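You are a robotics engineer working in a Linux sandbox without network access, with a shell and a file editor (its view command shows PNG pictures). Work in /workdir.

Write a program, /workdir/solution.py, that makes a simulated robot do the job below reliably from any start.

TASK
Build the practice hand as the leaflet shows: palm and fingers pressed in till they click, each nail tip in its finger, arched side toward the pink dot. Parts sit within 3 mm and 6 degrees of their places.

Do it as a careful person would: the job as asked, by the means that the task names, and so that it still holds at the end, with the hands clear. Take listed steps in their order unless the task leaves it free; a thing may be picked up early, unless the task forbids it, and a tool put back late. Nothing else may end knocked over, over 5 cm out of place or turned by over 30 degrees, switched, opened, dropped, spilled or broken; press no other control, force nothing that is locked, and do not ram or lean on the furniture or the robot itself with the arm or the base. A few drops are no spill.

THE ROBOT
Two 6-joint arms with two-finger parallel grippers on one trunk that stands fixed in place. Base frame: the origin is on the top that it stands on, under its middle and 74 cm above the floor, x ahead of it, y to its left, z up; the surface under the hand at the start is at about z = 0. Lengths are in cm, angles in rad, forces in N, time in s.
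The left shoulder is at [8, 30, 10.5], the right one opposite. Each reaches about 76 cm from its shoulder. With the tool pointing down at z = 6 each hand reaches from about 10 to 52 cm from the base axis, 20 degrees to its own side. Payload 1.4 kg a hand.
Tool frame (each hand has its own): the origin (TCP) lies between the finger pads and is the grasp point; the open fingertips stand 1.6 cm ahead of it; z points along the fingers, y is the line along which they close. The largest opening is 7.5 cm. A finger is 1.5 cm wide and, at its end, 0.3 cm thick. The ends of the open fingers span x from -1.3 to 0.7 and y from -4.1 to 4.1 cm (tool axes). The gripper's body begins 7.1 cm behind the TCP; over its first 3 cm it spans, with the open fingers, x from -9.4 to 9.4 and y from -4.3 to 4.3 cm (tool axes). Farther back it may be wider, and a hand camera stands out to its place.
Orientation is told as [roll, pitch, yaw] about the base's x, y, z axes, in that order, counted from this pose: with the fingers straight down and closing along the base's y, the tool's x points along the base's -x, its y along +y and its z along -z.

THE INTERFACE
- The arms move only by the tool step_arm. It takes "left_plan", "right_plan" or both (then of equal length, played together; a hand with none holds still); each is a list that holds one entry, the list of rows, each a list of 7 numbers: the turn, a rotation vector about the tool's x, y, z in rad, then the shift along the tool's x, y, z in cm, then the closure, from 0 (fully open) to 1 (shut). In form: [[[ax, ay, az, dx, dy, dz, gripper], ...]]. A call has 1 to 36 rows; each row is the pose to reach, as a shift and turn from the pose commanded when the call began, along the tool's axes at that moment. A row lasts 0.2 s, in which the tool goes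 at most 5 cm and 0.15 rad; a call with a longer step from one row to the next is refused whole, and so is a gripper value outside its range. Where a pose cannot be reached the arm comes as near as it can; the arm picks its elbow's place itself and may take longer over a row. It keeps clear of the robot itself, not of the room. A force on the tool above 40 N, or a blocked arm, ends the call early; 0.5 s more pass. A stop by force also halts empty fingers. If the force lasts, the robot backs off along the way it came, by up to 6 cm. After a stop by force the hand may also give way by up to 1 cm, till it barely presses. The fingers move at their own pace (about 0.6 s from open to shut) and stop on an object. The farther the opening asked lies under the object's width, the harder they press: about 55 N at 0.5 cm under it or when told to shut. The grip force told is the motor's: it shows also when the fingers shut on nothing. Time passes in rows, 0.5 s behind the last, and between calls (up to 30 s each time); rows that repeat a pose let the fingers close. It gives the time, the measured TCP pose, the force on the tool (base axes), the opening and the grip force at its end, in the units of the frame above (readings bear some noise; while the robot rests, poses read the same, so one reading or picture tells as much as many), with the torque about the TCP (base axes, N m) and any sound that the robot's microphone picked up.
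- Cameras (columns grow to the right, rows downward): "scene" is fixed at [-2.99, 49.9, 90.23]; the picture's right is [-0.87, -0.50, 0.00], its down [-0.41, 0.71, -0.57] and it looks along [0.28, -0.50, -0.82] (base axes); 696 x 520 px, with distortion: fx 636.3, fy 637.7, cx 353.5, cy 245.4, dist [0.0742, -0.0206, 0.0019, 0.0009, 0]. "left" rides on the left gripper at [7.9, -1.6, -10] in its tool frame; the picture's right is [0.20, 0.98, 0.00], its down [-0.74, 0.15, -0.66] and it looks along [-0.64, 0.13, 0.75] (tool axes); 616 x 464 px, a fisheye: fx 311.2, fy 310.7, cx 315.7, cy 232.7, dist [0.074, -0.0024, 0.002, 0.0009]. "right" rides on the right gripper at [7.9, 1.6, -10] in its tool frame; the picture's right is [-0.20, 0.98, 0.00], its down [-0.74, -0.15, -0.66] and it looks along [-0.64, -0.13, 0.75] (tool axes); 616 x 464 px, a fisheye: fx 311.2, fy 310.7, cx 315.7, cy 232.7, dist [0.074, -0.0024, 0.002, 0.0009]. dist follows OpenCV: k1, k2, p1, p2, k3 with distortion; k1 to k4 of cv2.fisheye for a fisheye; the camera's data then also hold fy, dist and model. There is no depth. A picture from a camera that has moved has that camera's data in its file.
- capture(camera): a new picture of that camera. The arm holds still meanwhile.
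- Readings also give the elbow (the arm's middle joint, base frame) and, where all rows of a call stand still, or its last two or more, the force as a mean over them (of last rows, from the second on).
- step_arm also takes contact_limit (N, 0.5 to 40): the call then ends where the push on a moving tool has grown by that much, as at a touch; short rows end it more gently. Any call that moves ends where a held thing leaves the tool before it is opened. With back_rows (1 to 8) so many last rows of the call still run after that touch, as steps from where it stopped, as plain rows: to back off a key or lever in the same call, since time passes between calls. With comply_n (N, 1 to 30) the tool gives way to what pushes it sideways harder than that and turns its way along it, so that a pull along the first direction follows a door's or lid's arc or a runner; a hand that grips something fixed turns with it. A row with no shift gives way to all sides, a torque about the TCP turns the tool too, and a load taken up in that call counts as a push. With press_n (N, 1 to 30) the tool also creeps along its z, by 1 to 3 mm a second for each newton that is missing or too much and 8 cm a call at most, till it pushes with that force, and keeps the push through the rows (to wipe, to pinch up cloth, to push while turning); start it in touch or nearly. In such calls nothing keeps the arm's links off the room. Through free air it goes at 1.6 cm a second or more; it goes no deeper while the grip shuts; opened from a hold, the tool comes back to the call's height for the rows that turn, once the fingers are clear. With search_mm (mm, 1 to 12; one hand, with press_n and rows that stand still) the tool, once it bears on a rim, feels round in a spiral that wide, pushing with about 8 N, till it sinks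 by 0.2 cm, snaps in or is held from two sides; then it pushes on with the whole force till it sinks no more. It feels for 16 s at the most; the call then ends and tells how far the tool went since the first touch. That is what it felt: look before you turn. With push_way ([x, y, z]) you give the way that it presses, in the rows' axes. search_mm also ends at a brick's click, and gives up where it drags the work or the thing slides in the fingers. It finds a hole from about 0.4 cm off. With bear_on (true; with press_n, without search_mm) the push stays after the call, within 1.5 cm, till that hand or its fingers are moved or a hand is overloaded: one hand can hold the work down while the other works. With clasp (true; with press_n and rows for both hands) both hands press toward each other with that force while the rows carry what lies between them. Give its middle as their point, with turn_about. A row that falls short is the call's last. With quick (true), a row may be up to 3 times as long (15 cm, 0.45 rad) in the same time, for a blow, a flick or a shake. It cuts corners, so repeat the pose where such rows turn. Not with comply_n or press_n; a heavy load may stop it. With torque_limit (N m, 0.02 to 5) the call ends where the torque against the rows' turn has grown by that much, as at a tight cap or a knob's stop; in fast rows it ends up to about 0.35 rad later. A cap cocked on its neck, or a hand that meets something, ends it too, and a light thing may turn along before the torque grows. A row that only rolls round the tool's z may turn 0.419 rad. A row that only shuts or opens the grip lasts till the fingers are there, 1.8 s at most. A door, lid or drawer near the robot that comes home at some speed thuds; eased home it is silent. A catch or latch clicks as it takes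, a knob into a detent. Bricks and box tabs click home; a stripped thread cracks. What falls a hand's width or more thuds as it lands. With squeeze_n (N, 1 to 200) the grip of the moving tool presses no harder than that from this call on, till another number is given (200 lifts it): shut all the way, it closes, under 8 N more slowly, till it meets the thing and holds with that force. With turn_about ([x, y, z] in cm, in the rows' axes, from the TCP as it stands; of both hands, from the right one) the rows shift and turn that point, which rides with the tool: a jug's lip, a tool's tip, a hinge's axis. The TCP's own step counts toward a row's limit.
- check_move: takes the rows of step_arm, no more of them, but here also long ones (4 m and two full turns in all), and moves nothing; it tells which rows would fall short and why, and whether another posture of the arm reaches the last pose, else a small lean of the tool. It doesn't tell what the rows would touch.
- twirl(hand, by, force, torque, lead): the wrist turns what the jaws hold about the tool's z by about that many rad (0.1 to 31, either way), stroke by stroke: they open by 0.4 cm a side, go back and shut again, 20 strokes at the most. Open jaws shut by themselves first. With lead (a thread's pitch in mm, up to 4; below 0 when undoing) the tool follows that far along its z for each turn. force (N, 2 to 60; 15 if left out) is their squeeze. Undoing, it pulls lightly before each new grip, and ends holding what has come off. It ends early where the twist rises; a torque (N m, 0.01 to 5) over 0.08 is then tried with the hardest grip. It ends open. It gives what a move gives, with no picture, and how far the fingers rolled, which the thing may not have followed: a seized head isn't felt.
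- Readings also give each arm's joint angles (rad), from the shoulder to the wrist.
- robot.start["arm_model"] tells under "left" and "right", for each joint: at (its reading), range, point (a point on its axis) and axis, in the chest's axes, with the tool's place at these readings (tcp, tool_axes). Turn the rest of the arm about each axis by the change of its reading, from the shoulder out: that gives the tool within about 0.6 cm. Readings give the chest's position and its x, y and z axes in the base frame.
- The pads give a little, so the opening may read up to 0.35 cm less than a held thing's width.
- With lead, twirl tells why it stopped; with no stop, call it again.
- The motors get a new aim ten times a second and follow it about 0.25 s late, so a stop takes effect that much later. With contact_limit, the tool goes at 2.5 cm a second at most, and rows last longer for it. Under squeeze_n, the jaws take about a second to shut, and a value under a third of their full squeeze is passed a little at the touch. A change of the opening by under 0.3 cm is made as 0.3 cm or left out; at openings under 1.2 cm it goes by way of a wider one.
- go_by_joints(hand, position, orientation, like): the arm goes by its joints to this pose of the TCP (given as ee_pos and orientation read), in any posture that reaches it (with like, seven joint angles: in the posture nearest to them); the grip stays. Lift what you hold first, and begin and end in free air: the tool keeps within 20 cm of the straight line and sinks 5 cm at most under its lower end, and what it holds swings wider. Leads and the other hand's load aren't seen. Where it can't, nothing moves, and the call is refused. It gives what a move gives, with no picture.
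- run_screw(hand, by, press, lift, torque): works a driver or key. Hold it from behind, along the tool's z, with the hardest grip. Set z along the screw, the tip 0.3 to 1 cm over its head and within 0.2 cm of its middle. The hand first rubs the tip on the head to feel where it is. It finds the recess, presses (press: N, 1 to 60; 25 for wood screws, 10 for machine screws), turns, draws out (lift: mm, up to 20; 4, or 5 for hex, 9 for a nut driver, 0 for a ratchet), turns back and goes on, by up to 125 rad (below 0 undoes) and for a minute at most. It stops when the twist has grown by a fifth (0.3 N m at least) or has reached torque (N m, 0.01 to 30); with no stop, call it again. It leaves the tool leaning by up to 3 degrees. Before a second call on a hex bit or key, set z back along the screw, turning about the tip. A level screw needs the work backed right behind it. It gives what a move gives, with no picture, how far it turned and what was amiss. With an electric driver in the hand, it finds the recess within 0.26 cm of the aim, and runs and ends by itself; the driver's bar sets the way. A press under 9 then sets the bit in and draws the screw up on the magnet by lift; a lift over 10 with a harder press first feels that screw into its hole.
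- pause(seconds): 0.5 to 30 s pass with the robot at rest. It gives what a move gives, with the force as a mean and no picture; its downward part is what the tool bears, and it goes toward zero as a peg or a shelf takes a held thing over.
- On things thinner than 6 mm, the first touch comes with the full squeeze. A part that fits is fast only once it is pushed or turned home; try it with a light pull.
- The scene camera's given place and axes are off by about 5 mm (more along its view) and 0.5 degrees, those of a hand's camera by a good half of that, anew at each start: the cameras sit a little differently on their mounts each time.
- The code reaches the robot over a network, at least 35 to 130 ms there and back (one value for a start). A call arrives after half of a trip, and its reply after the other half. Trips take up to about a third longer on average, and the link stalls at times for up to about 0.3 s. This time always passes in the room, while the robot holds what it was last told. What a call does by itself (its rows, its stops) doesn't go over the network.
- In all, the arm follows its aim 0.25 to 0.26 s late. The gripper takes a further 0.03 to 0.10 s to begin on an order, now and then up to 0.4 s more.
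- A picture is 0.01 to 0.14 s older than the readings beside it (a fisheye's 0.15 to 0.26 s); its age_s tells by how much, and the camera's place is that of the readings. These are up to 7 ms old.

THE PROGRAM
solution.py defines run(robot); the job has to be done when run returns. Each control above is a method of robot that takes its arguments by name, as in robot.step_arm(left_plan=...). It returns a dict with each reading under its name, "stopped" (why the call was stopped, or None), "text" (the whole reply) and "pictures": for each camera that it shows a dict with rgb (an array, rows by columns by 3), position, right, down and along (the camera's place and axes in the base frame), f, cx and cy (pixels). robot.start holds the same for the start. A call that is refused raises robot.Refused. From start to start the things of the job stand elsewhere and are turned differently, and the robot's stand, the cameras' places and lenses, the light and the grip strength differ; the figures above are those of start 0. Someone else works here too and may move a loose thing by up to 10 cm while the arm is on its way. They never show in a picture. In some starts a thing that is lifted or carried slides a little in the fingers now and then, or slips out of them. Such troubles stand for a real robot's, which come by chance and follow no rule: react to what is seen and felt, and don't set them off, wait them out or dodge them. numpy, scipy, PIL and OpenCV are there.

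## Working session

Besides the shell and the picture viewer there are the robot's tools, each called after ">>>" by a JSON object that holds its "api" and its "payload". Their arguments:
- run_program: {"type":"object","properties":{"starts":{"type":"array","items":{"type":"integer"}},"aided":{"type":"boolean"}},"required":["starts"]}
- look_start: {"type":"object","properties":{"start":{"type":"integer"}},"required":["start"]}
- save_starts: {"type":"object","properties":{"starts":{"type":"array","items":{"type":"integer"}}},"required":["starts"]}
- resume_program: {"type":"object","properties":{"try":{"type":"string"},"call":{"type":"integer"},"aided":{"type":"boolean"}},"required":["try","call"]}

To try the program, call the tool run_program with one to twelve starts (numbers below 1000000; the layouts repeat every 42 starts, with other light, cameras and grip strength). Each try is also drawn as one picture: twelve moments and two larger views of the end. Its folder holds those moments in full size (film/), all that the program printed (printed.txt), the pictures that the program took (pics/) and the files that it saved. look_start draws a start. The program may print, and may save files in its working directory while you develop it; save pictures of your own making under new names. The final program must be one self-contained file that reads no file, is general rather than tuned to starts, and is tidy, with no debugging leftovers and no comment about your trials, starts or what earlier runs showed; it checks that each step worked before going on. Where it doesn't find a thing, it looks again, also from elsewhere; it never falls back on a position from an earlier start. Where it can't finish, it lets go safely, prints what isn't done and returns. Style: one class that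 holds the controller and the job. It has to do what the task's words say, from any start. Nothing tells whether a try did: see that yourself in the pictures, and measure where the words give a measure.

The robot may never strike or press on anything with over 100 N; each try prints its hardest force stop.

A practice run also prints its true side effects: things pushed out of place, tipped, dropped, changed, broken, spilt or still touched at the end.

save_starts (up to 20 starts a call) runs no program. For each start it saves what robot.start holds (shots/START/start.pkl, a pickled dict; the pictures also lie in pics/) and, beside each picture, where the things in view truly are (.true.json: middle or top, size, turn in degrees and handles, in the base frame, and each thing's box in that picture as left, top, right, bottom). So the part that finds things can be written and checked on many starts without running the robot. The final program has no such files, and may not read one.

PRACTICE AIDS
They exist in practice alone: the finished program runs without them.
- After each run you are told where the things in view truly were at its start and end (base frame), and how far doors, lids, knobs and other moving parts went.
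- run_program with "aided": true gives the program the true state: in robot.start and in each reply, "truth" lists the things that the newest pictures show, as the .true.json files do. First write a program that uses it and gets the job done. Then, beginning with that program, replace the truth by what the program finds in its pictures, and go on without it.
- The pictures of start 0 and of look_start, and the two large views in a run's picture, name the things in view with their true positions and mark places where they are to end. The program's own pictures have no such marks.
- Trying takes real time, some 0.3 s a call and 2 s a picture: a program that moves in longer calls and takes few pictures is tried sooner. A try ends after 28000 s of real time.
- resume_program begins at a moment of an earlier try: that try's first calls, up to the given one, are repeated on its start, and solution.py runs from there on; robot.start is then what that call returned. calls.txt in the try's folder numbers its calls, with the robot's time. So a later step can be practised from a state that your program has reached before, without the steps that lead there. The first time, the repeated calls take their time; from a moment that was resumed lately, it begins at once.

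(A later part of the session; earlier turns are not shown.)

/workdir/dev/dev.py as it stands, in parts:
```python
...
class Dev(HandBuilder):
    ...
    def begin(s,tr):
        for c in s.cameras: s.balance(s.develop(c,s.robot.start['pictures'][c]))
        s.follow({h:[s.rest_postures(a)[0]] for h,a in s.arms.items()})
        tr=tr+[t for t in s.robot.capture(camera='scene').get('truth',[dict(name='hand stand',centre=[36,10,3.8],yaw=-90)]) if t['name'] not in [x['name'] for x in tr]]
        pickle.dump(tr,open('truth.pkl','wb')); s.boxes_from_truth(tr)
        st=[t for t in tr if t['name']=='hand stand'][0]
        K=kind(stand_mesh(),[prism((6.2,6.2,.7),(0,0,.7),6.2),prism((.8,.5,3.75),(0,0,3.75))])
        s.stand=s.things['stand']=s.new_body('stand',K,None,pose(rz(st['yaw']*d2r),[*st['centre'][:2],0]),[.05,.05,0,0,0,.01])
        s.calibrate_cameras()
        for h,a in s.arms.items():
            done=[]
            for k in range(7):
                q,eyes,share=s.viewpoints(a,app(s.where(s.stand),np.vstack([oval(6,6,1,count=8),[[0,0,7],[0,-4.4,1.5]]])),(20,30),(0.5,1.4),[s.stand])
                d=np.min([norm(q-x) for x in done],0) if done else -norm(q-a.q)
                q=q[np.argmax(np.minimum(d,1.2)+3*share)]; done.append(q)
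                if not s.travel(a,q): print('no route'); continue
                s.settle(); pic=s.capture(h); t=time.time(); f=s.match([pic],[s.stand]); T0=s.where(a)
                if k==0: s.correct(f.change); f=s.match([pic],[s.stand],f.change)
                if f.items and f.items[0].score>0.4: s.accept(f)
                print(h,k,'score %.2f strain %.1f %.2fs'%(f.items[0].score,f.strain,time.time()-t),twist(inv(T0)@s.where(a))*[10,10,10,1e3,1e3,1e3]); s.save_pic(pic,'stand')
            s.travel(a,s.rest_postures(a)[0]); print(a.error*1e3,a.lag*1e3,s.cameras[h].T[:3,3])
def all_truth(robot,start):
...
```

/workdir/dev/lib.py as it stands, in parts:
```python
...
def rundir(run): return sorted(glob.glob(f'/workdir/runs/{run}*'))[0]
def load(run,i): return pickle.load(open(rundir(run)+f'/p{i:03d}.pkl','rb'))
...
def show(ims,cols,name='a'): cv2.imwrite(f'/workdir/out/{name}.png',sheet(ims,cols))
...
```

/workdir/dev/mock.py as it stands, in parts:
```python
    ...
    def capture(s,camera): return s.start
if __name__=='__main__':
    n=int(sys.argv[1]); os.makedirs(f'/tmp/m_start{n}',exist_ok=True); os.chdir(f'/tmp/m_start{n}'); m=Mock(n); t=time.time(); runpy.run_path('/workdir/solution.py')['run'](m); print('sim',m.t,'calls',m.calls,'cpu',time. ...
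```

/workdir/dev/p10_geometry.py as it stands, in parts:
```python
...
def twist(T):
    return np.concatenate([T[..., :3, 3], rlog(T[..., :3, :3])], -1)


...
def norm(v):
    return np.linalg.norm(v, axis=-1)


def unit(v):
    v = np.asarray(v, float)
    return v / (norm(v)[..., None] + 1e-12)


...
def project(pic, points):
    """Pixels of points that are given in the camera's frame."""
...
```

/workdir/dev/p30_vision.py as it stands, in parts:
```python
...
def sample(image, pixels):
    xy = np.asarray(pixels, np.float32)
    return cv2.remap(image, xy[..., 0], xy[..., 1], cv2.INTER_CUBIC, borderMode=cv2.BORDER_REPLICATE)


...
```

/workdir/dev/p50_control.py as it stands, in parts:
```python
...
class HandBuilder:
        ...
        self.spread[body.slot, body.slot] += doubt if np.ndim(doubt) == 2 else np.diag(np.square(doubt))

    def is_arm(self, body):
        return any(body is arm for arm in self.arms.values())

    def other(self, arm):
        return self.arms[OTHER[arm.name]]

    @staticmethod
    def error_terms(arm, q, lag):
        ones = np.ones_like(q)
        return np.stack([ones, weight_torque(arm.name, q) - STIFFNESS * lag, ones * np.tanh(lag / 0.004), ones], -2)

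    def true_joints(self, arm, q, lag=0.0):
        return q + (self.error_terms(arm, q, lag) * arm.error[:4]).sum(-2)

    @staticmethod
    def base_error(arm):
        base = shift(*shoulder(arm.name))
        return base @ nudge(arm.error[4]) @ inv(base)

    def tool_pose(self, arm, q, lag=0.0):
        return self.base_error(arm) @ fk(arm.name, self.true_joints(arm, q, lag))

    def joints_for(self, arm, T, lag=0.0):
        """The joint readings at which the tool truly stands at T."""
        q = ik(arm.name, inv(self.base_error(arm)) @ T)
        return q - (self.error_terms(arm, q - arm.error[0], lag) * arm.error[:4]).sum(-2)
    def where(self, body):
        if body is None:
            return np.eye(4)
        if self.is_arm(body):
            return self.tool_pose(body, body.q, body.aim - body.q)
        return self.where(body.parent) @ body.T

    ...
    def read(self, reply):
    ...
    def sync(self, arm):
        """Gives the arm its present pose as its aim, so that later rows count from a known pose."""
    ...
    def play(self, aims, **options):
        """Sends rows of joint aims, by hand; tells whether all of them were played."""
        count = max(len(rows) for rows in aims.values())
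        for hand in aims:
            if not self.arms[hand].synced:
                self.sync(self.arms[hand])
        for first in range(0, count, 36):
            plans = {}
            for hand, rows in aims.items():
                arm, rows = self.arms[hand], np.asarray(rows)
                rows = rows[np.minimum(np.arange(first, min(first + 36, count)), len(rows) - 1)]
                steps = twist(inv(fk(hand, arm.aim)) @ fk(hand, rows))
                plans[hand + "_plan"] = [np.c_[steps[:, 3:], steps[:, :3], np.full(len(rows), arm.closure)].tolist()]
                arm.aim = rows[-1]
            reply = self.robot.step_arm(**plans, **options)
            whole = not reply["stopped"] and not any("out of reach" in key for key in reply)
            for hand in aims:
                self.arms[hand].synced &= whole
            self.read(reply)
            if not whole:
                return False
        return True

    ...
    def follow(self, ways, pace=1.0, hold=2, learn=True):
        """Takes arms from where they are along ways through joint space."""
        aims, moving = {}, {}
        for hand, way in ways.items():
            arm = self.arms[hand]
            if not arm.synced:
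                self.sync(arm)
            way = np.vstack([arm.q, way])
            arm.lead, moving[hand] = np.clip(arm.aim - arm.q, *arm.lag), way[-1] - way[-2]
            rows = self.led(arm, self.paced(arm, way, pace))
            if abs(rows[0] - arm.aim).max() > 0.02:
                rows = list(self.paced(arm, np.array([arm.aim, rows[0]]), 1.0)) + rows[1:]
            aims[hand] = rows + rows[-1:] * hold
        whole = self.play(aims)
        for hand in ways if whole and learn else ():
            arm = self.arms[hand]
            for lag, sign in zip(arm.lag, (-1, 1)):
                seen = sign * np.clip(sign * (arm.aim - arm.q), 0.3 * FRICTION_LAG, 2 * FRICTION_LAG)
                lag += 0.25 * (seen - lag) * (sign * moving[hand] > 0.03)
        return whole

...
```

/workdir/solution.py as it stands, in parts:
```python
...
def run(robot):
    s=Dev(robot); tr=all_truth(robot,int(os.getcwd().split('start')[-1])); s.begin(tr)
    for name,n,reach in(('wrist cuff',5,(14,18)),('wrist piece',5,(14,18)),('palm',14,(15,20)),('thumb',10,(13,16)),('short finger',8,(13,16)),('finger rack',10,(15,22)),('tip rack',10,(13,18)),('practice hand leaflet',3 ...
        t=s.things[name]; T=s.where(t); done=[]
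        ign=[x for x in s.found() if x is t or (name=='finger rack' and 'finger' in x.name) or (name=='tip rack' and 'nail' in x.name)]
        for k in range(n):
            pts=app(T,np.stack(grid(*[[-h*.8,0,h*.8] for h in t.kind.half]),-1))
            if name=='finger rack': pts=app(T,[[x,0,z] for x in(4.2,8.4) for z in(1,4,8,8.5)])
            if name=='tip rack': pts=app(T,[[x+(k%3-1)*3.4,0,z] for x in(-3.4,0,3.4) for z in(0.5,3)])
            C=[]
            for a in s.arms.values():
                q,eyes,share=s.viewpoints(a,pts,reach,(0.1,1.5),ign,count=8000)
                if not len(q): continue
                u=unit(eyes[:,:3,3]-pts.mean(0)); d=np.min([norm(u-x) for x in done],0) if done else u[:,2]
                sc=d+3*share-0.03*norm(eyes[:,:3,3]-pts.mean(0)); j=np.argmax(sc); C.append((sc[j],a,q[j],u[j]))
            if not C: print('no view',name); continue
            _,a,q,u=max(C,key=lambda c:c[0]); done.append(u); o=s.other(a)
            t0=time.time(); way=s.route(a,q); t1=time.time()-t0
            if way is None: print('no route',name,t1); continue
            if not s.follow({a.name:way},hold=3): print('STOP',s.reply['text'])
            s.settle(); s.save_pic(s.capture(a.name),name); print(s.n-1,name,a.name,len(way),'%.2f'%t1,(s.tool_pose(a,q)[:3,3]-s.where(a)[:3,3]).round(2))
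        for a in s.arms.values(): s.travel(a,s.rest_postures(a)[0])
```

>>> {"api": "run_program", "payload": {"starts": [16,27], "aided": true}}

```text
start 16: the program crashed; ended at 87 s after 45 calls; force stops 0; side effects: none; picture: runs/013_start16/film.png
truly, at the start (base frame, cm): wrist cuff middle [22.7, 21.3, 0.5], turned 14.0 degrees; wrist piece middle [33.2, 34.9, 1.5], turned -65.0 degrees; yellow nail tip middle [21.1, 8.5, 2.2], turned -76.0 degrees; purple nail tip middle [24.5, -4.6, 2.2], turned -76.0 degrees; teal nail tip middle [22.0, 5.2, 2.2], turned -76.0 degrees; blue nail tip middle [23.7, -1.3, 2.2], turned -76.0 degrees; red nail tip middle [22.8, 1.9, 2.2], turned -76.0 degrees; palm middle [44.9, 29.9, 1.7], turned -78.0 degrees; long finger middle [45.6, -12.4, 5.3], turned -69.0 degrees; medium finger middle [41.1, -0.6, 4.8], turned -69.0 degrees; medium finger middle [44.1, -8.5, 4.8], turned -69.0 degrees; short finger middle [45.9, -24.5, 0.9], turned 118.0 degrees; thumb middle [24.4, -16.0, 0.9], turned 97.0 degrees; hand stand middle [36.0, 15.0, 3.8], turned -90.0 degrees; finger rack middle [42.6, -4.5, 0.9], turned -69.0 degrees; tip rack middle [22.8, 1.9, 0.7], turned -76.0 degrees
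truly, at the end (base frame, cm): wrist cuff middle [22.7, 21.3, 0.5], turned 14.0 degrees; wrist piece middle [33.2, 34.9, 1.5], turned -65.0 degrees; yellow nail tip middle [21.1, 8.5, 2.2], turned -76.0 degrees; purple nail tip middle [24.5, -4.6, 2.2], turned -76.0 degrees; teal nail tip middle [22.0, 5.2, 2.2], turned -76.0 degrees; blue nail tip middle [23.7, -1.3, 2.2], turned -76.0 degrees; red nail tip middle [22.8, 1.9, 2.2], turned -76.0 degrees; palm middle [44.9, 29.9, 1.7], turned -78.0 degrees; long finger middle [45.6, -12.4, 5.3], turned -69.0 degrees; medium finger middle [41.1, -0.6, 4.8], turned -69.0 degrees; medium finger middle [44.1, -8.5, 4.8], turned -69.0 degrees; short finger middle [45.9, -24.5, 0.9], turned 118.0 degrees; thumb middle [24.4, -16.0, 0.9], turned 97.0 degrees; hand stand middle [36.0, 15.0, 3.8], turned -90.0 degrees; tip rack middle [22.8, 1.9, 0.7], turned -76.0 degrees; finger rack middle [42.6, -4.5, 0.9], turned -69.0 degrees
left 0 score 0.81 strain 4.5 0.12s [ -2.136  -2.121  -8.711 -23.176 -72.136  38.12 ]
left 1 score 0.83 strain 5.6 0.04s [ -4.06   -4.97   -8.231  -9.897 -12.136 -15.862]
left 2 score 0.81 strain 1.5 0.02s [ 0.866  1.808  1.002 -0.72   1.05  -0.615]
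left 3 score 0.81 strain 1.4 0.03s [-0.132 -0.961 -0.063  0.62  -2.784 -1.02 ]
left 4 score 0.81 strain 0.8 0.02s [-0.238  0.2    0.02   1.108 -1.29   2.16 ]
left 5 score 0.85 strain 0.8 0.03s [-0.673  0.057 -0.128 -0.51   0.255 -0.899]
left 6 score 0.81 strain 1.7 0.02s [ 0.943 -0.356  0.144 -0.49   3.115 -0.919]
[[   -7.885    -7.946     2.123   -73.515    16.604    -9.253]
 [    1.006     0.984     0.304     3.086     5.353     1.036]
 [   -2.258     0.122     0.349    -0.45     -0.161    -1.223]
 [    0.017    -0.003    -0.003    -0.008     0.048    -0.003]
 [-1737.52    352.795    19.43     -0.589    -8.907    -4.435]] [[ -6.011  -6.756 -14.48  -13.25  -12.308  -9.684]
 [  6.705  13.312  11.941  10.631  13.197  10.013]] [  7.801  -1.691 -10.035]
right 0 score 0.78 strain 12.3 0.11s [ -5.341  20.579 -10.203 -31.888 -74.135  81.421]
right 1 score 0.78 strain 2.0 0.03s [-0.054  1.932  1.451  0.197  0.446  3.38 ]
right 2 score 0.80 strain 8.4 0.03s [-4.797  0.539 -5.417 -7.01  -3.078 -3.178]
Traceback (most recent call last):
  File "solution.py", line 4, in run
    s=Dev(robot); tr=all_truth(robot,int(os.getcwd().split('start')[-1])); s.begin(tr)
                                                                           ~~~~~~~^^^^
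  File "/workdir/dev/dev.py", line 34, in begin
    if not s.travel(a,q): print('no route'); continue
           ~~~~~~~~^^^^^
  File "all", line 953, in travel
    return way is not None and self.follow({arm.name: way}, hold=hold)
                               ~~~~~~~~~~~^^^^^^^^^^^^^^^^^^^^^^^^^^^^
  File "all", line 935, in follow
    whole = self.play(aims)
  File "all", line 889, in play
    reply = self.robot.step_arm(**plans, **options)
Refused: row 18 steps farther than a row can; nothing moved

start 27: the program crashed; ended at 139 s after 61 calls; force stops 0; side effects: none; picture: runs/013_start27/film.png
truly, at the start (base frame, cm): wrist cuff middle [37.2, 24.9, 0.5], turned 23.0 degrees; wrist piece middle [17.1, 27.8, 1.5], turned 66.0 degrees; yellow nail tip middle [23.0, -8.4, 2.2], turned -83.0 degrees; purple nail tip middle [24.7, -21.9, 2.2], turned -83.0 degrees; teal nail tip middle [23.5, -11.8, 2.2], turned -83.0 degrees; blue nail tip middle [24.3, -18.5, 2.2], turned -83.0 degrees; red nail tip middle [23.9, -15.2, 2.2], turned -83.0 degrees; palm middle [15.6, 10.0, 1.7], turned -34.0 degrees; long finger middle [39.2, -25.8, 5.3], turned -94.0 degrees; medium finger middle [40.0, -13.2, 4.8], turned -94.0 degrees; medium finger middle [39.4, -21.6, 4.8], turned -94.0 degrees; short finger middle [30.9, -17.5, 0.9], turned -147.0 degrees; thumb middle [35.0, -2.9, 0.9], turned -103.0 degrees; finger rack middle [39.7, -17.4, 0.9], turned -94.0 degrees; practice hand leaflet middle [62.6, -23.4, 13.3], turned -85.0 degrees; hand stand middle [31.0, 10.0, 3.8], turned -90.0 degrees
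truly, at the end (base frame, cm): wrist cuff middle [37.2, 24.9, 0.5], turned 23.0 degrees; wrist piece middle [17.1, 27.8, 1.5], turned 66.0 degrees; yellow nail tip middle [23.0, -8.4, 2.2], turned -83.0 degrees; purple nail tip middle [24.7, -21.9, 2.2], turned -83.0 degrees; teal nail tip middle [23.5, -11.8, 2.2], turned -83.0 degrees; blue nail tip middle [24.3, -18.5, 2.2], turned -83.0 degrees; red nail tip middle [23.9, -15.2, 2.2], turned -83.0 degrees; palm middle [15.6, 10.0, 1.7], turned -34.0 degrees; long finger middle [39.2, -25.8, 5.3], turned -94.0 degrees; medium finger middle [40.0, -13.2, 4.8], turned -94.0 degrees; medium finger middle [39.4, -21.6, 4.8], turned -94.0 degrees; short finger middle [30.9, -17.5, 0.9], turned -147.0 degrees; thumb middle [35.0, -2.9, 0.9], turned -103.0 degrees; hand stand middle [31.0, 10.0, 3.8], turned -90.0 degrees; finger rack middle [39.7, -17.4, 0.9], turned -94.0 degrees; tip rack middle [23.9, -15.2, 0.7], turned -83.0 degrees
0.365  0.553 -1.321  0.679]
left 4 score 0.80 strain 2.7 0.03s [ 0.303 -0.727  0.422  3.256 -3.397 -2.748]
left 5 score 0.82 strain 0.9 0.03s [ 0.099  0.451  0.547 -1.235 -1.987  2.219]
left 6 score 0.82 strain 6.2 0.04s [-1.53  -0.102 -1.427 -2.994 -6.729  0.717]
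[[  -7.403    9.821  -10.614   26.598   56.852  -27.483]
 [   0.878    0.807    0.286    2.893    5.122    1.027]
 [  -1.677   -0.239    0.627   -0.138   -0.198   -1.173]
 [  -0.182   -0.114   -0.14    -0.174   -0.1      0.005]
 [ 335.021  -91.687 -254.149   -1.009  -18.231   -4.164]] [[ -6.99   -8.257 -14.043 -13.198 -10.693  -8.873]
 [  5.266  13.93   11.29    9.08   13.39    9.833]] [  7.953  -1.742 -10.273]
right 0 score 0.79 strain 1.6 0.11s [ 3.259 -5.617 -3.338 29.64  26.68  28.71 ]
right 1 score 0.81 strain 3.6 0.03s [-1.693  4.329  0.944  8.865 -3.726  8.152]
right 2 score 0.80 strain 1.2 0.03s [ 1.227 -0.594  0.426  0.608  2.426 -0.609]
right 3 score 0.80 strain 1.7 0.03s [-1.363  0.707 -0.503  0.804 -3.796  1.747]
right 4 score 0.82 strain 1.8 0.02s [-0.776 -0.842 -0.511  1.693  3.438  0.181]
right 5 score 0.84 strain 1.6 0.02s [-0.44   0.457 -0.688 -5.228  1.471  0.506]
right 6 score 0.79 strain 2.2 0.03s [-0.481 -1.166  0.034  2.569 -1.519  0.331]
[[   2.942   13.857    3.993   15.642  -19.691   34.416]
 [   0.912    1.012    0.455    3.762    5.157    1.01 ]
 [  -1.791   -0.207    0.282   -0.286   -0.156   -1.103]
 [   0.017    0.005   -0.03    -0.097    0.07     0.043]
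 [ 437.466 -277.788  -16.306    1.579  -22.649    1.655]] [[ -3.756 -17.224 -13.007  -9.665 -12.441  -6.901]
 [  4.72   17.344  11.485   7.746  13.301   7.783]] [ 7.719  1.415 -9.83 ]
14 wrist cuff left 1 0.01 [-0.09 -0.12 -0.01]
Traceback (most recent call last):
  File "solution.py", line 22, in run
    if not s.follow({a.name:way},hold=3): print('STOP',s.reply['text'])
           ~~~~~~~~^^^^^^^^^^^^^^^^^^^^^
  File "all", line 935, in follow
    whole = self.play(aims)
  File "all", line 889, in play
    reply = self.robot.step_arm(**plans, **options)
Refused: row 15 steps farther than a row can; nothing moved
```

```bash
cd /workdir/dev; python - <<'EOF'
s=open('p50_control.py').read()
s=s.replace('''        count = max(len(rows) for rows in aims.values())
        for hand in aims:
            if not self.arms[hand].synced:
                self.sync(self.arms[hand])
''','''        for hand in aims:
            if not self.arms[hand].synced:
                self.sync(self.arms[hand])
        aims = {hand: self.short_rows(self.arms[hand], rows) for hand, rows in aims.items()}
        count = max(len(rows) for rows in aims.values())
''').replace('''                arm, rows = self.arms[hand], np.asarray(rows)
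''','''                arm = self.arms[hand]
''').replace('''    @staticmethod
    def paced(''','''    @staticmethod
    def short_rows(arm, rows):
        """Splits the rows that would step too far."""
        rows = np.vstack([arm.aim, rows])
        T = fk(arm.name, rows)
        steps = twist(inv(T[:-1]) @ T[1:])
        sizes = np.maximum(norm(steps[:, :3]) / 4.9, norm(steps[:, 3:]) / 0.147)
        parts = np.where(sizes < 1, 1, np.ceil(1.3 * sizes)).astype(int)
        return np.vstack([np.linspace(a, b, n + 1)[1:] for a, b, n in zip(rows, rows[1:], parts)])

    @staticmethod
    def paced(''').replace('''            if abs(rows[0] - arm.aim).max() > 0.02:
                rows = list(self.paced(arm, np.array([arm.aim, rows[0]]), 1.0)) + rows[1:]
''','')
open('p50_control.py','w').write(s)
s=open('dev.py').read()
s=s.replace("print(h,k,'score","k>4 and print(h,k,'score").replace("; print(a.error*1e3,a.lag*1e3,s.cameras[h].T[:3,3])","")
open('dev.py','w').write(s)
s=open('../solution.py').read()
s=s.replace("; print(s.n-1,name,a.name,len(way),'%.2f'%t1,(s.tool_pose(a,q)[:3,3]-s.where(a)[:3,3]).round(2))","")
open('../solution.py','w').write(s)
EOF
python mock.py 37 2>&1 | tail -3
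```

```text
    t=s.things[name]; T=s.where(t); done=[]
      ~~~~~~~~^^^^^^
KeyError: 'practice hand leaflet'
```

>>> {"api": "run_program", "payload": {"starts": [27,37], "aided": true}}

```text
start 27: the program ran to its end; ended at 659 s after 263 calls; force stops 0; side effects: none; picture: runs/014_start27/film.png
truly, at the start (base frame, cm): wrist cuff middle [37.2, 24.9, 0.5], turned 23.0 degrees; wrist piece middle [17.1, 27.8, 1.5], turned 66.0 degrees; yellow nail tip middle [23.0, -8.4, 2.2], turned -83.0 degrees; purple nail tip middle [24.7, -21.9, 2.2], turned -83.0 degrees; teal nail tip middle [23.5, -11.8, 2.2], turned -83.0 degrees; blue nail tip middle [24.3, -18.5, 2.2], turned -83.0 degrees; red nail tip middle [23.9, -15.2, 2.2], turned -83.0 degrees; palm middle [15.6, 10.0, 1.7], turned -34.0 degrees; long finger middle [39.2, -25.8, 5.3], turned -94.0 degrees; medium finger middle [40.0, -13.2, 4.8], turned -94.0 degrees; medium finger middle [39.4, -21.6, 4.8], turned -94.0 degrees; short finger middle [30.9, -17.5, 0.9], turned -147.0 degrees; thumb middle [35.0, -2.9, 0.9], turned -103.0 degrees; finger rack middle [39.7, -17.4, 0.9], turned -94.0 degrees; practice hand leaflet middle [62.6, -23.4, 13.3], turned -85.0 degrees; hand stand middle [31.0, 10.0, 3.8], turned -90.0 degrees
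truly, at the end (base frame, cm): wrist cuff middle [37.2, 24.9, 0.5], turned 23.0 degrees; wrist piece middle [17.1, 27.8, 1.5], turned 66.0 degrees; yellow nail tip middle [23.0, -8.4, 2.2], turned -83.0 degrees; purple nail tip middle [24.7, -21.9, 2.2], turned -83.0 degrees; teal nail tip middle [23.5, -11.8, 2.2], turned -83.0 degrees; blue nail tip middle [24.3, -18.5, 2.2], turned -83.0 degrees; red nail tip middle [23.9, -15.2, 2.2], turned -83.0 degrees; palm middle [15.6, 10.0, 1.7], turned -34.0 degrees; long finger middle [39.2, -25.8, 5.3], turned -94.0 degrees; medium finger middle [40.0, -13.2, 4.8], turned -94.0 degrees; medium finger middle [39.4, -21.6, 4.8], turned -94.0 degrees; short finger middle [30.9, -17.5, 0.9], turned -147.0 degrees; thumb middle [35.0, -2.9, 0.9], turned -103.0 degrees; finger rack middle [39.7, -17.4, 0.9], turned -94.0 degrees; tip rack middle [23.9, -15.2, 0.7], turned -83.0 degrees
left 5 score 0.80 strain 3.6 0.03s [-1.558 -0.125  0.292  0.483 -7.068  6.157]
left 6 score 0.83 strain 2.5 0.03s [-0.441 -0.087 -1.122 -1.131 -3.568 -1.917]
right 5 score 0.85 strain 1.9 0.02s [-0.102  0.718 -0.731 -5.703  2.843 -0.527]
right 6 score 0.78 strain 1.7 0.03s [-0.516 -0.975  0.051  1.571 -0.874 -0.126]
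no route finger rack 0.9823696613311768
no route finger rack 1.5984342098236084

start 37: the program crashed; ended at 636 s after 258 calls; force stops 0; side effects: none; picture: runs/014_start37/film.png
truly, at the start (base frame, cm): wrist cuff middle [16.5, -2.0, 0.5], turned -27.0 degrees; wrist piece middle [36.1, 21.9, 1.5], turned -98.0 degrees; yellow nail tip middle [26.3, -7.7, 2.2], turned -84.0 degrees; purple nail tip middle [27.8, -21.2, 2.2], turned -84.0 degrees; teal nail tip middle [26.7, -11.1, 2.2], turned -84.0 degrees; blue nail tip middle [27.5, -17.8, 2.2], turned -84.0 degrees; red nail tip middle [27.1, -14.4, 2.2], turned -84.0 degrees; palm middle [51.9, 23.5, 1.7], turned -104.0 degrees; long finger middle [37.4, -28.7, 5.3], turned -111.0 degrees; medium finger middle [41.9, -16.9, 4.8], turned -111.0 degrees; medium finger middle [38.9, -24.7, 4.8], turned -111.0 degrees; short finger middle [48.8, 7.7, 0.9], turned 97.0 degrees; thumb middle [24.9, 19.5, 0.9], turned 140.0 degrees; finger rack middle [40.4, -20.8, 0.9], turned -111.0 degrees; tip rack middle [27.1, -14.4, 0.7], turned -84.0 degrees; hand stand middle [36.0, 5.0, 3.8], turned -90.0 degrees
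truly, at the end (base frame, cm): wrist cuff middle [16.5, -2.0, 0.5], turned -27.0 degrees; wrist piece middle [36.1, 21.9, 1.5], turned -98.0 degrees; yellow nail tip middle [26.3, -7.7, 2.2], turned -84.0 degrees; purple nail tip middle [27.8, -21.2, 2.2], turned -84.0 degrees; teal nail tip middle [26.7, -11.1, 2.2], turned -84.0 degrees; blue nail tip middle [27.5, -17.8, 2.2], turned -84.0 degrees; red nail tip middle [27.1, -14.4, 2.2], turned -84.0 degrees; palm middle [51.9, 23.5, 1.7], turned -104.0 degrees; long finger middle [37.4, -28.7, 5.3], turned -111.0 degrees; medium finger middle [41.9, -16.9, 4.8], turned -111.0 degrees; medium finger middle [38.9, -24.7, 4.8], turned -111.0 degrees; short finger middle [48.8, 7.7, 0.9], turned 97.0 degrees; thumb middle [24.9, 19.5, 0.9], turned 140.0 degrees; finger rack middle [40.4, -20.8, 0.9], turned -111.0 degrees; tip rack middle [27.1, -14.4, 0.7], turned -84.0 degrees
left 5 score 0.82 strain 0.9 0.02s [ 0.509  0.8    0.102 -2.872  1.79   1.104]
left 6 score 0.82 strain 2.9 0.03s [-0.888  0.693 -1.099 -2.89  -6.225 -2.062]
right 5 score 0.86 strain 2.4 0.02s [-0.946  0.83  -0.929 -1.847 -2.873  0.308]
right 6 score 0.80 strain 1.9 0.03s [-0.109 -1.681 -0.482  4.287  0.815 -1.13 ]
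no route wrist cuff 1.2700016498565674
no route finger rack 1.0991971492767334
Traceback (most recent call last):
  File "solution.py", line 6, in run
    t=s.things[name]; T=s.where(t); done=[]
      ~~~~~~~~^^^^^^
KeyError: 'practice hand leaflet'
```

```bash
cd /workdir/dev; cat > vt.py <<'EOF'
from lib import *
# vt.py tag radius_cm size cols max run...
def pics(run,tag=None):
    out=[]
    for f in sorted(glob.glob(rundir(run)+'/p[0-9]*.pkl')):
        p=pickle.load(open(f,'rb')); p['id']=int(f[-7:-4]); p['run']=run
        if tag is None or p['tag']==tag: out.append(p)
    return out
def upright(p,centre,rad,size,gamma=0.75):
    "pinhole view towards centre, world z up"
    E=p['eye']; z=unit(centre-E[:3,3]); x=unit(np.cross(z,[0,0,1])); y=np.cross(z,x); g=np.linspace(-1,1,size)*rad/norm(centre-E[:3,3])
    D=(z+g[None,:,None]*x+g[:,None,None]*y)@E[:3,:3]; im=sample(p['rgb'].astype(np.float32)*p['gains'].astype(np.float32),project(p,D))
    return (255*(np.clip(im[:,:,::-1],0,230)/230.)**gamma).astype(np.uint8)
if __name__=='__main__':
    tag,rad,size,cols,n=sys.argv[1],float(sys.argv[2]),*map(int,sys.argv[3:6]); ims=[]
    name=tag.split(':')[-1]; tag=tag.split(':')[0]; off=[0,0,0]
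    if '@' in name: name,o=name.split('@'); off=eval(o)
    for run in sys.argv[6:]:
        for p in pics(run,tag):
            im=upright(p,app(p['things'][name],off),rad,size); cv2.putText(im,f"{run[-2:]}:{p['id']}",(3,14),0,0.45,(0,255,255),1); ims.append(im)
    show(ims[:n],cols)
EOF
python vt.py palm 7.5 300 6 24 014_start27 014_start37
```

```text
(no output)
```

View /workdir/out/a.png

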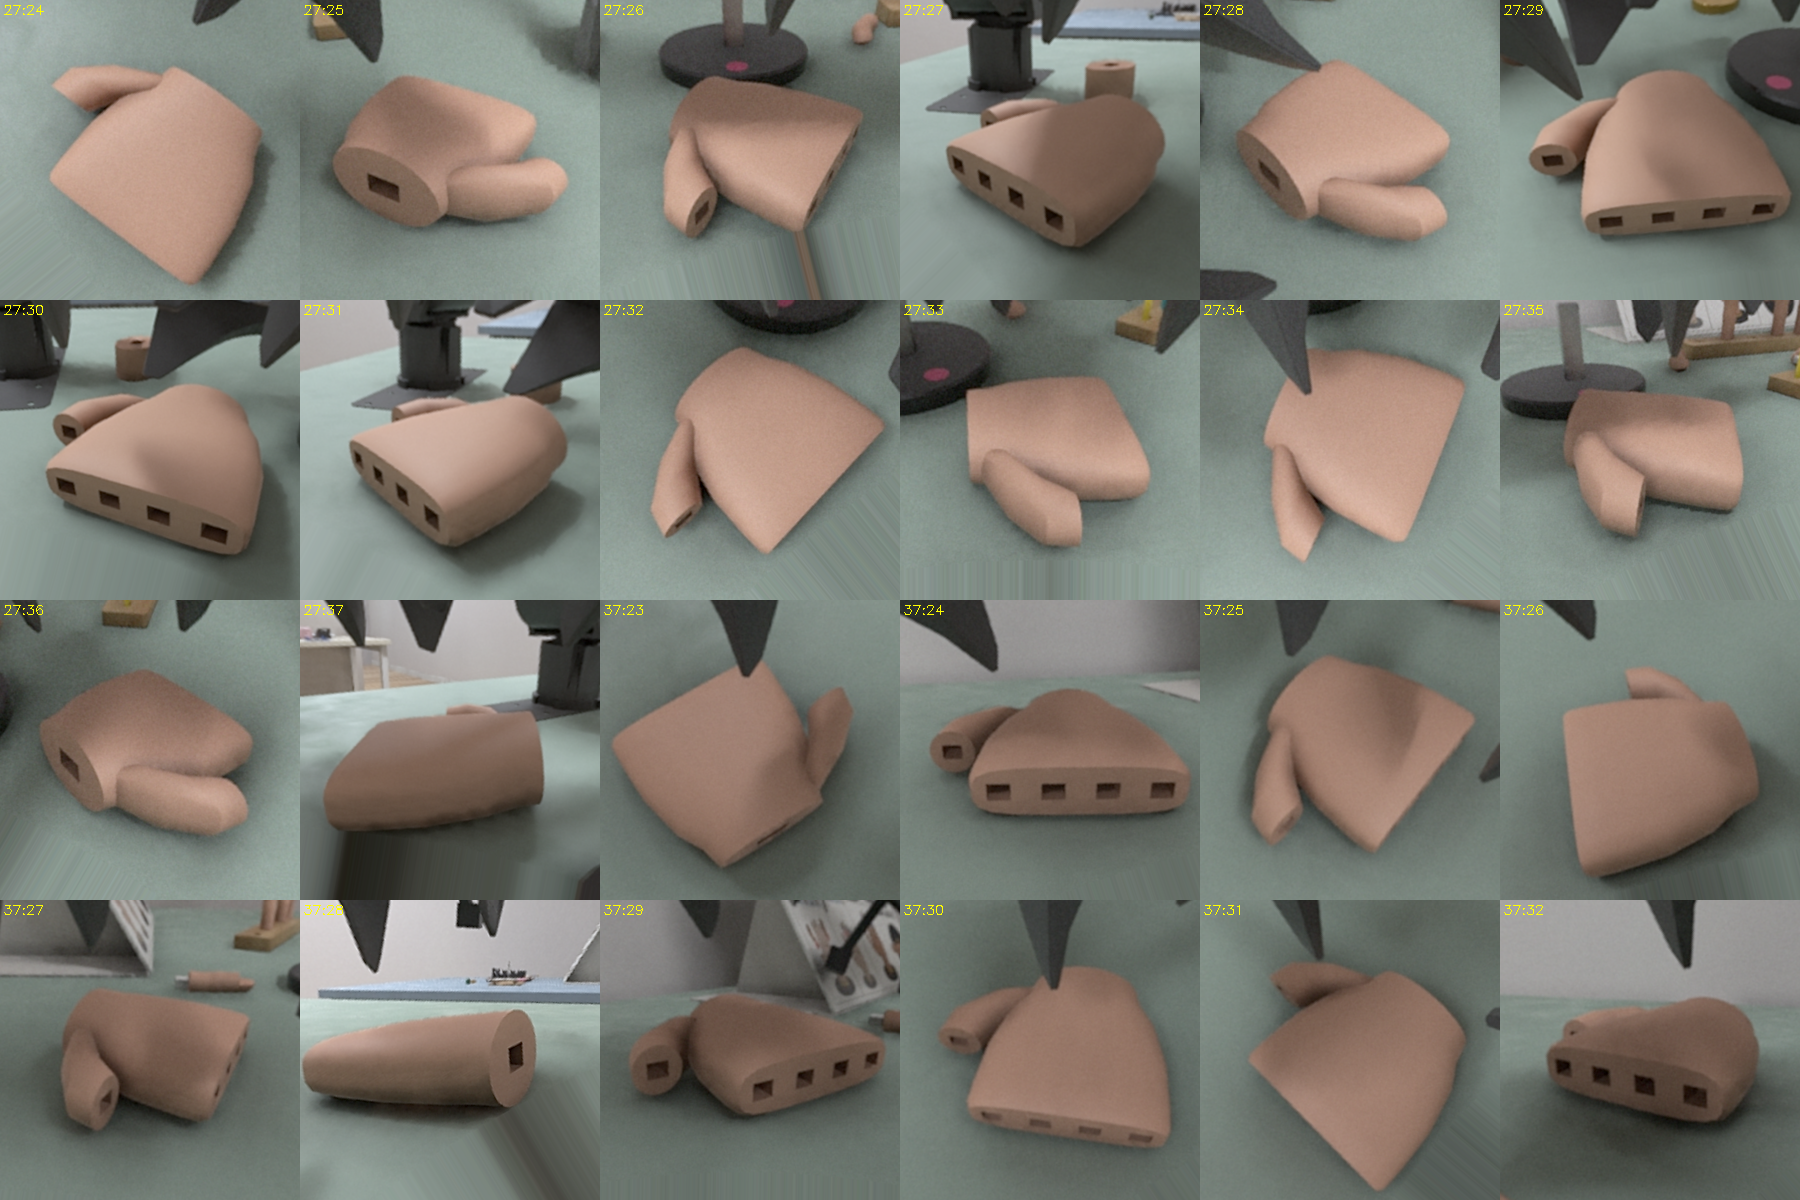

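```bash
cd /workdir/dev; python vt.py thumb 4.3 300 6 18 014_start27 014_start37; mv ../out/a.png ../out/b.png; python vt.py "short finger" 4.3 300 6 12 014_start27 014_start37; python -c "
import cv2,numpy as np
cv2.imwrite('../out/a.png',np.vstack([cv2.imread('../out/b.png'),cv2.imread('../out/a.png')]))"
```

```text
(no output)
```

View /workdir/out/a.png

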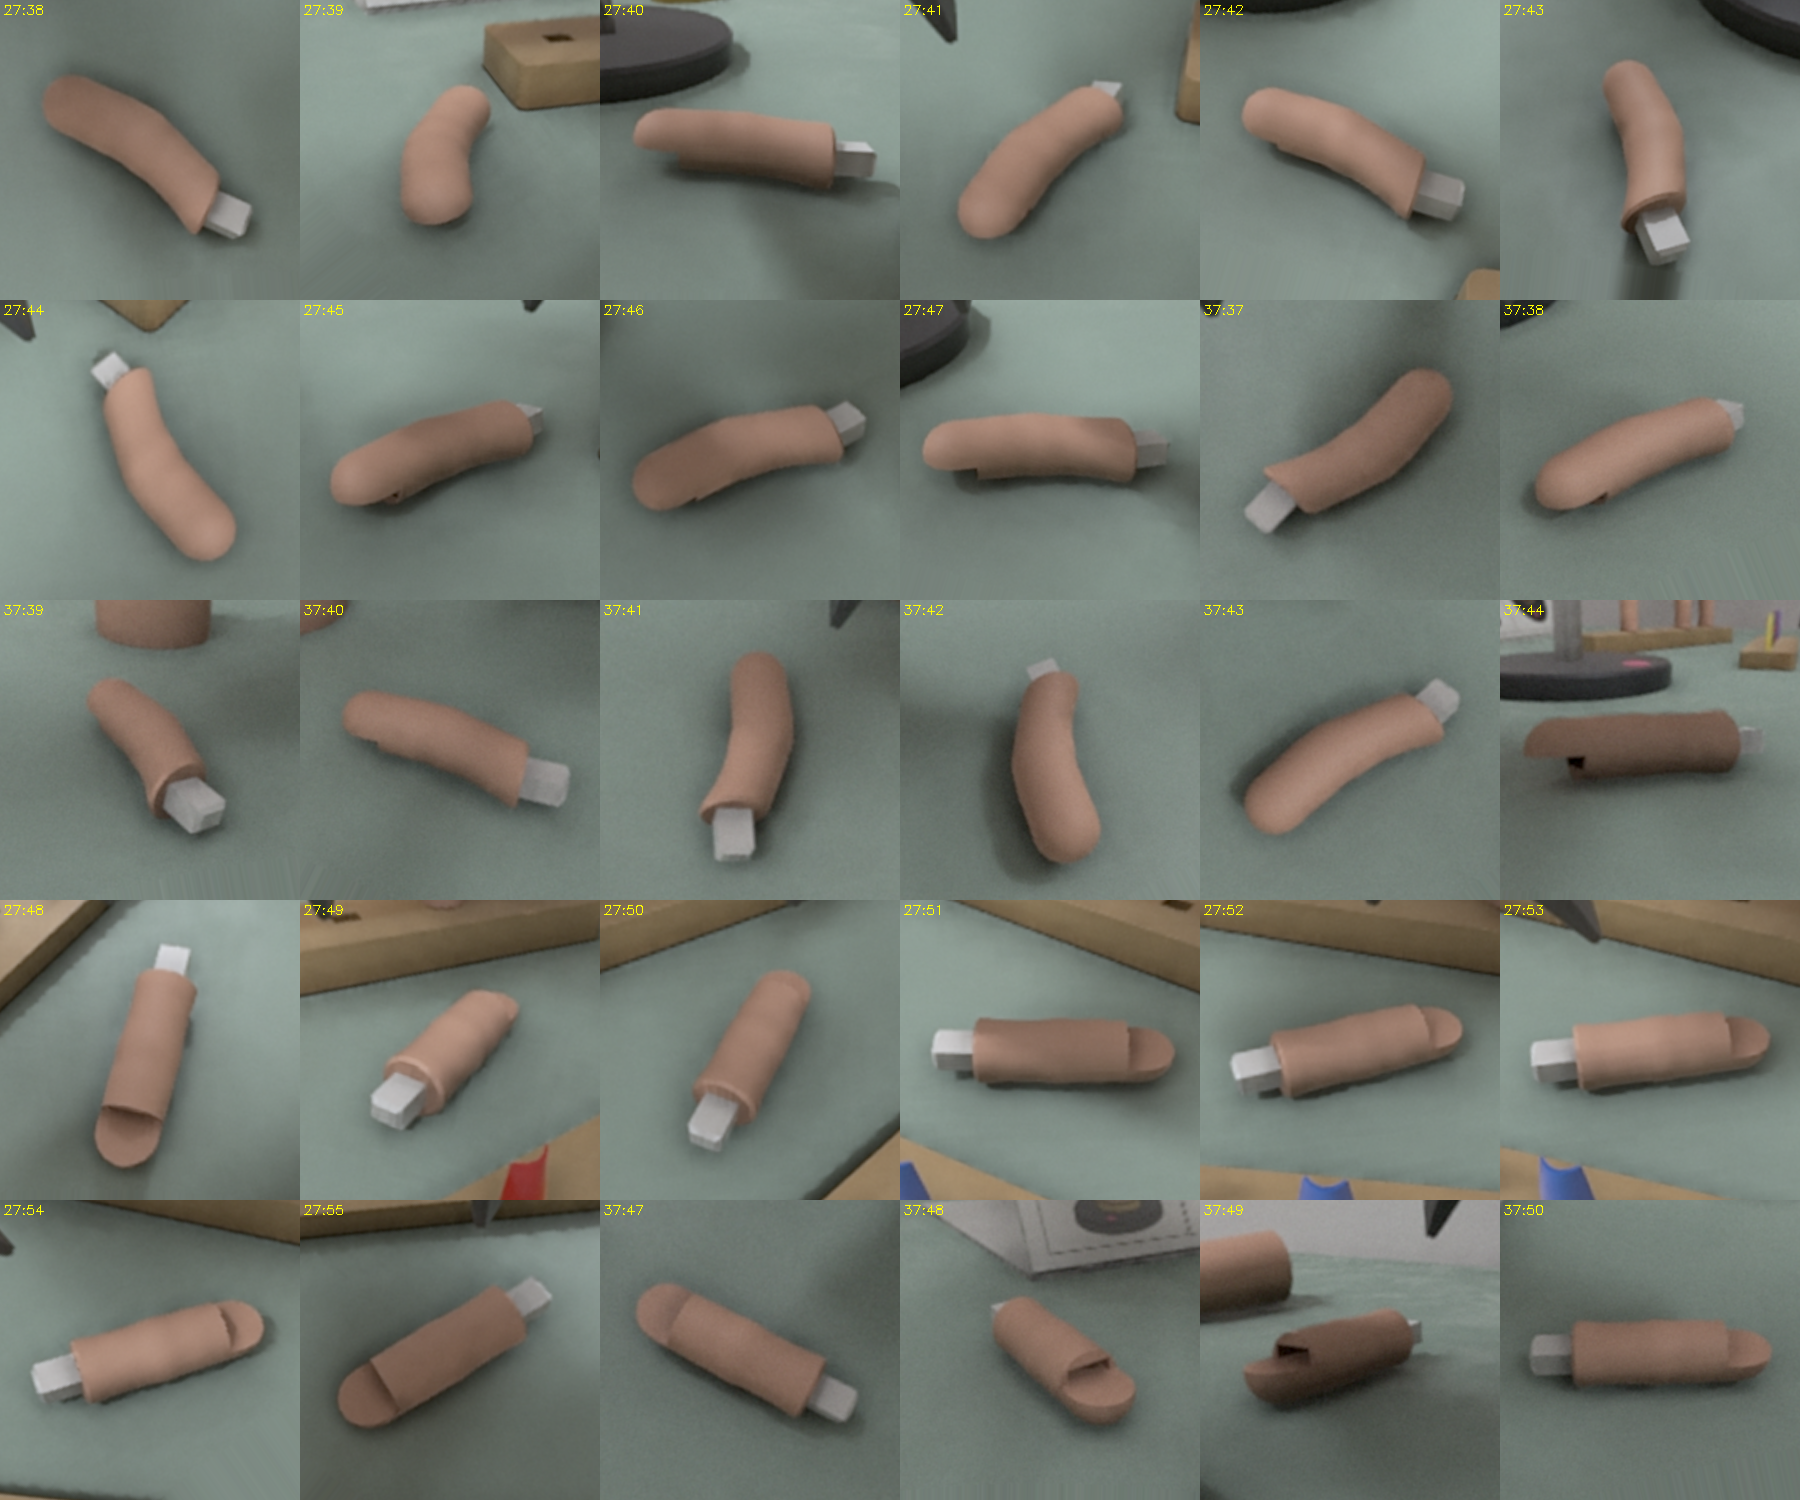

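```bash
cd /workdir/dev; python vt.py "finger rack:long finger@[-2,0,3]" 4 300 6 12 014_start27 014_start37; mv ../out/a.png ../out/b.png; python vt.py "tip rack:red nail tip" 3 300 6 12 014_start27 ; mv ../out/a.png ../out/c.png;  python vt.py "wrist cuff" 4 300 3 3 014_start27; mv ../out/a.png ../out/d.png;  python vt.py "wrist piece" 4 300 3 3 014_start27; python -c "
import cv2,numpy as np
r=lambda n:cv2.imread(f'../out/{n}.png')
cv2.imwrite('../out/a.png',np.vstack([r('b'),r('c'),np.hstack([r('d'),r('a')])]))"
```

```text
(no output)
```

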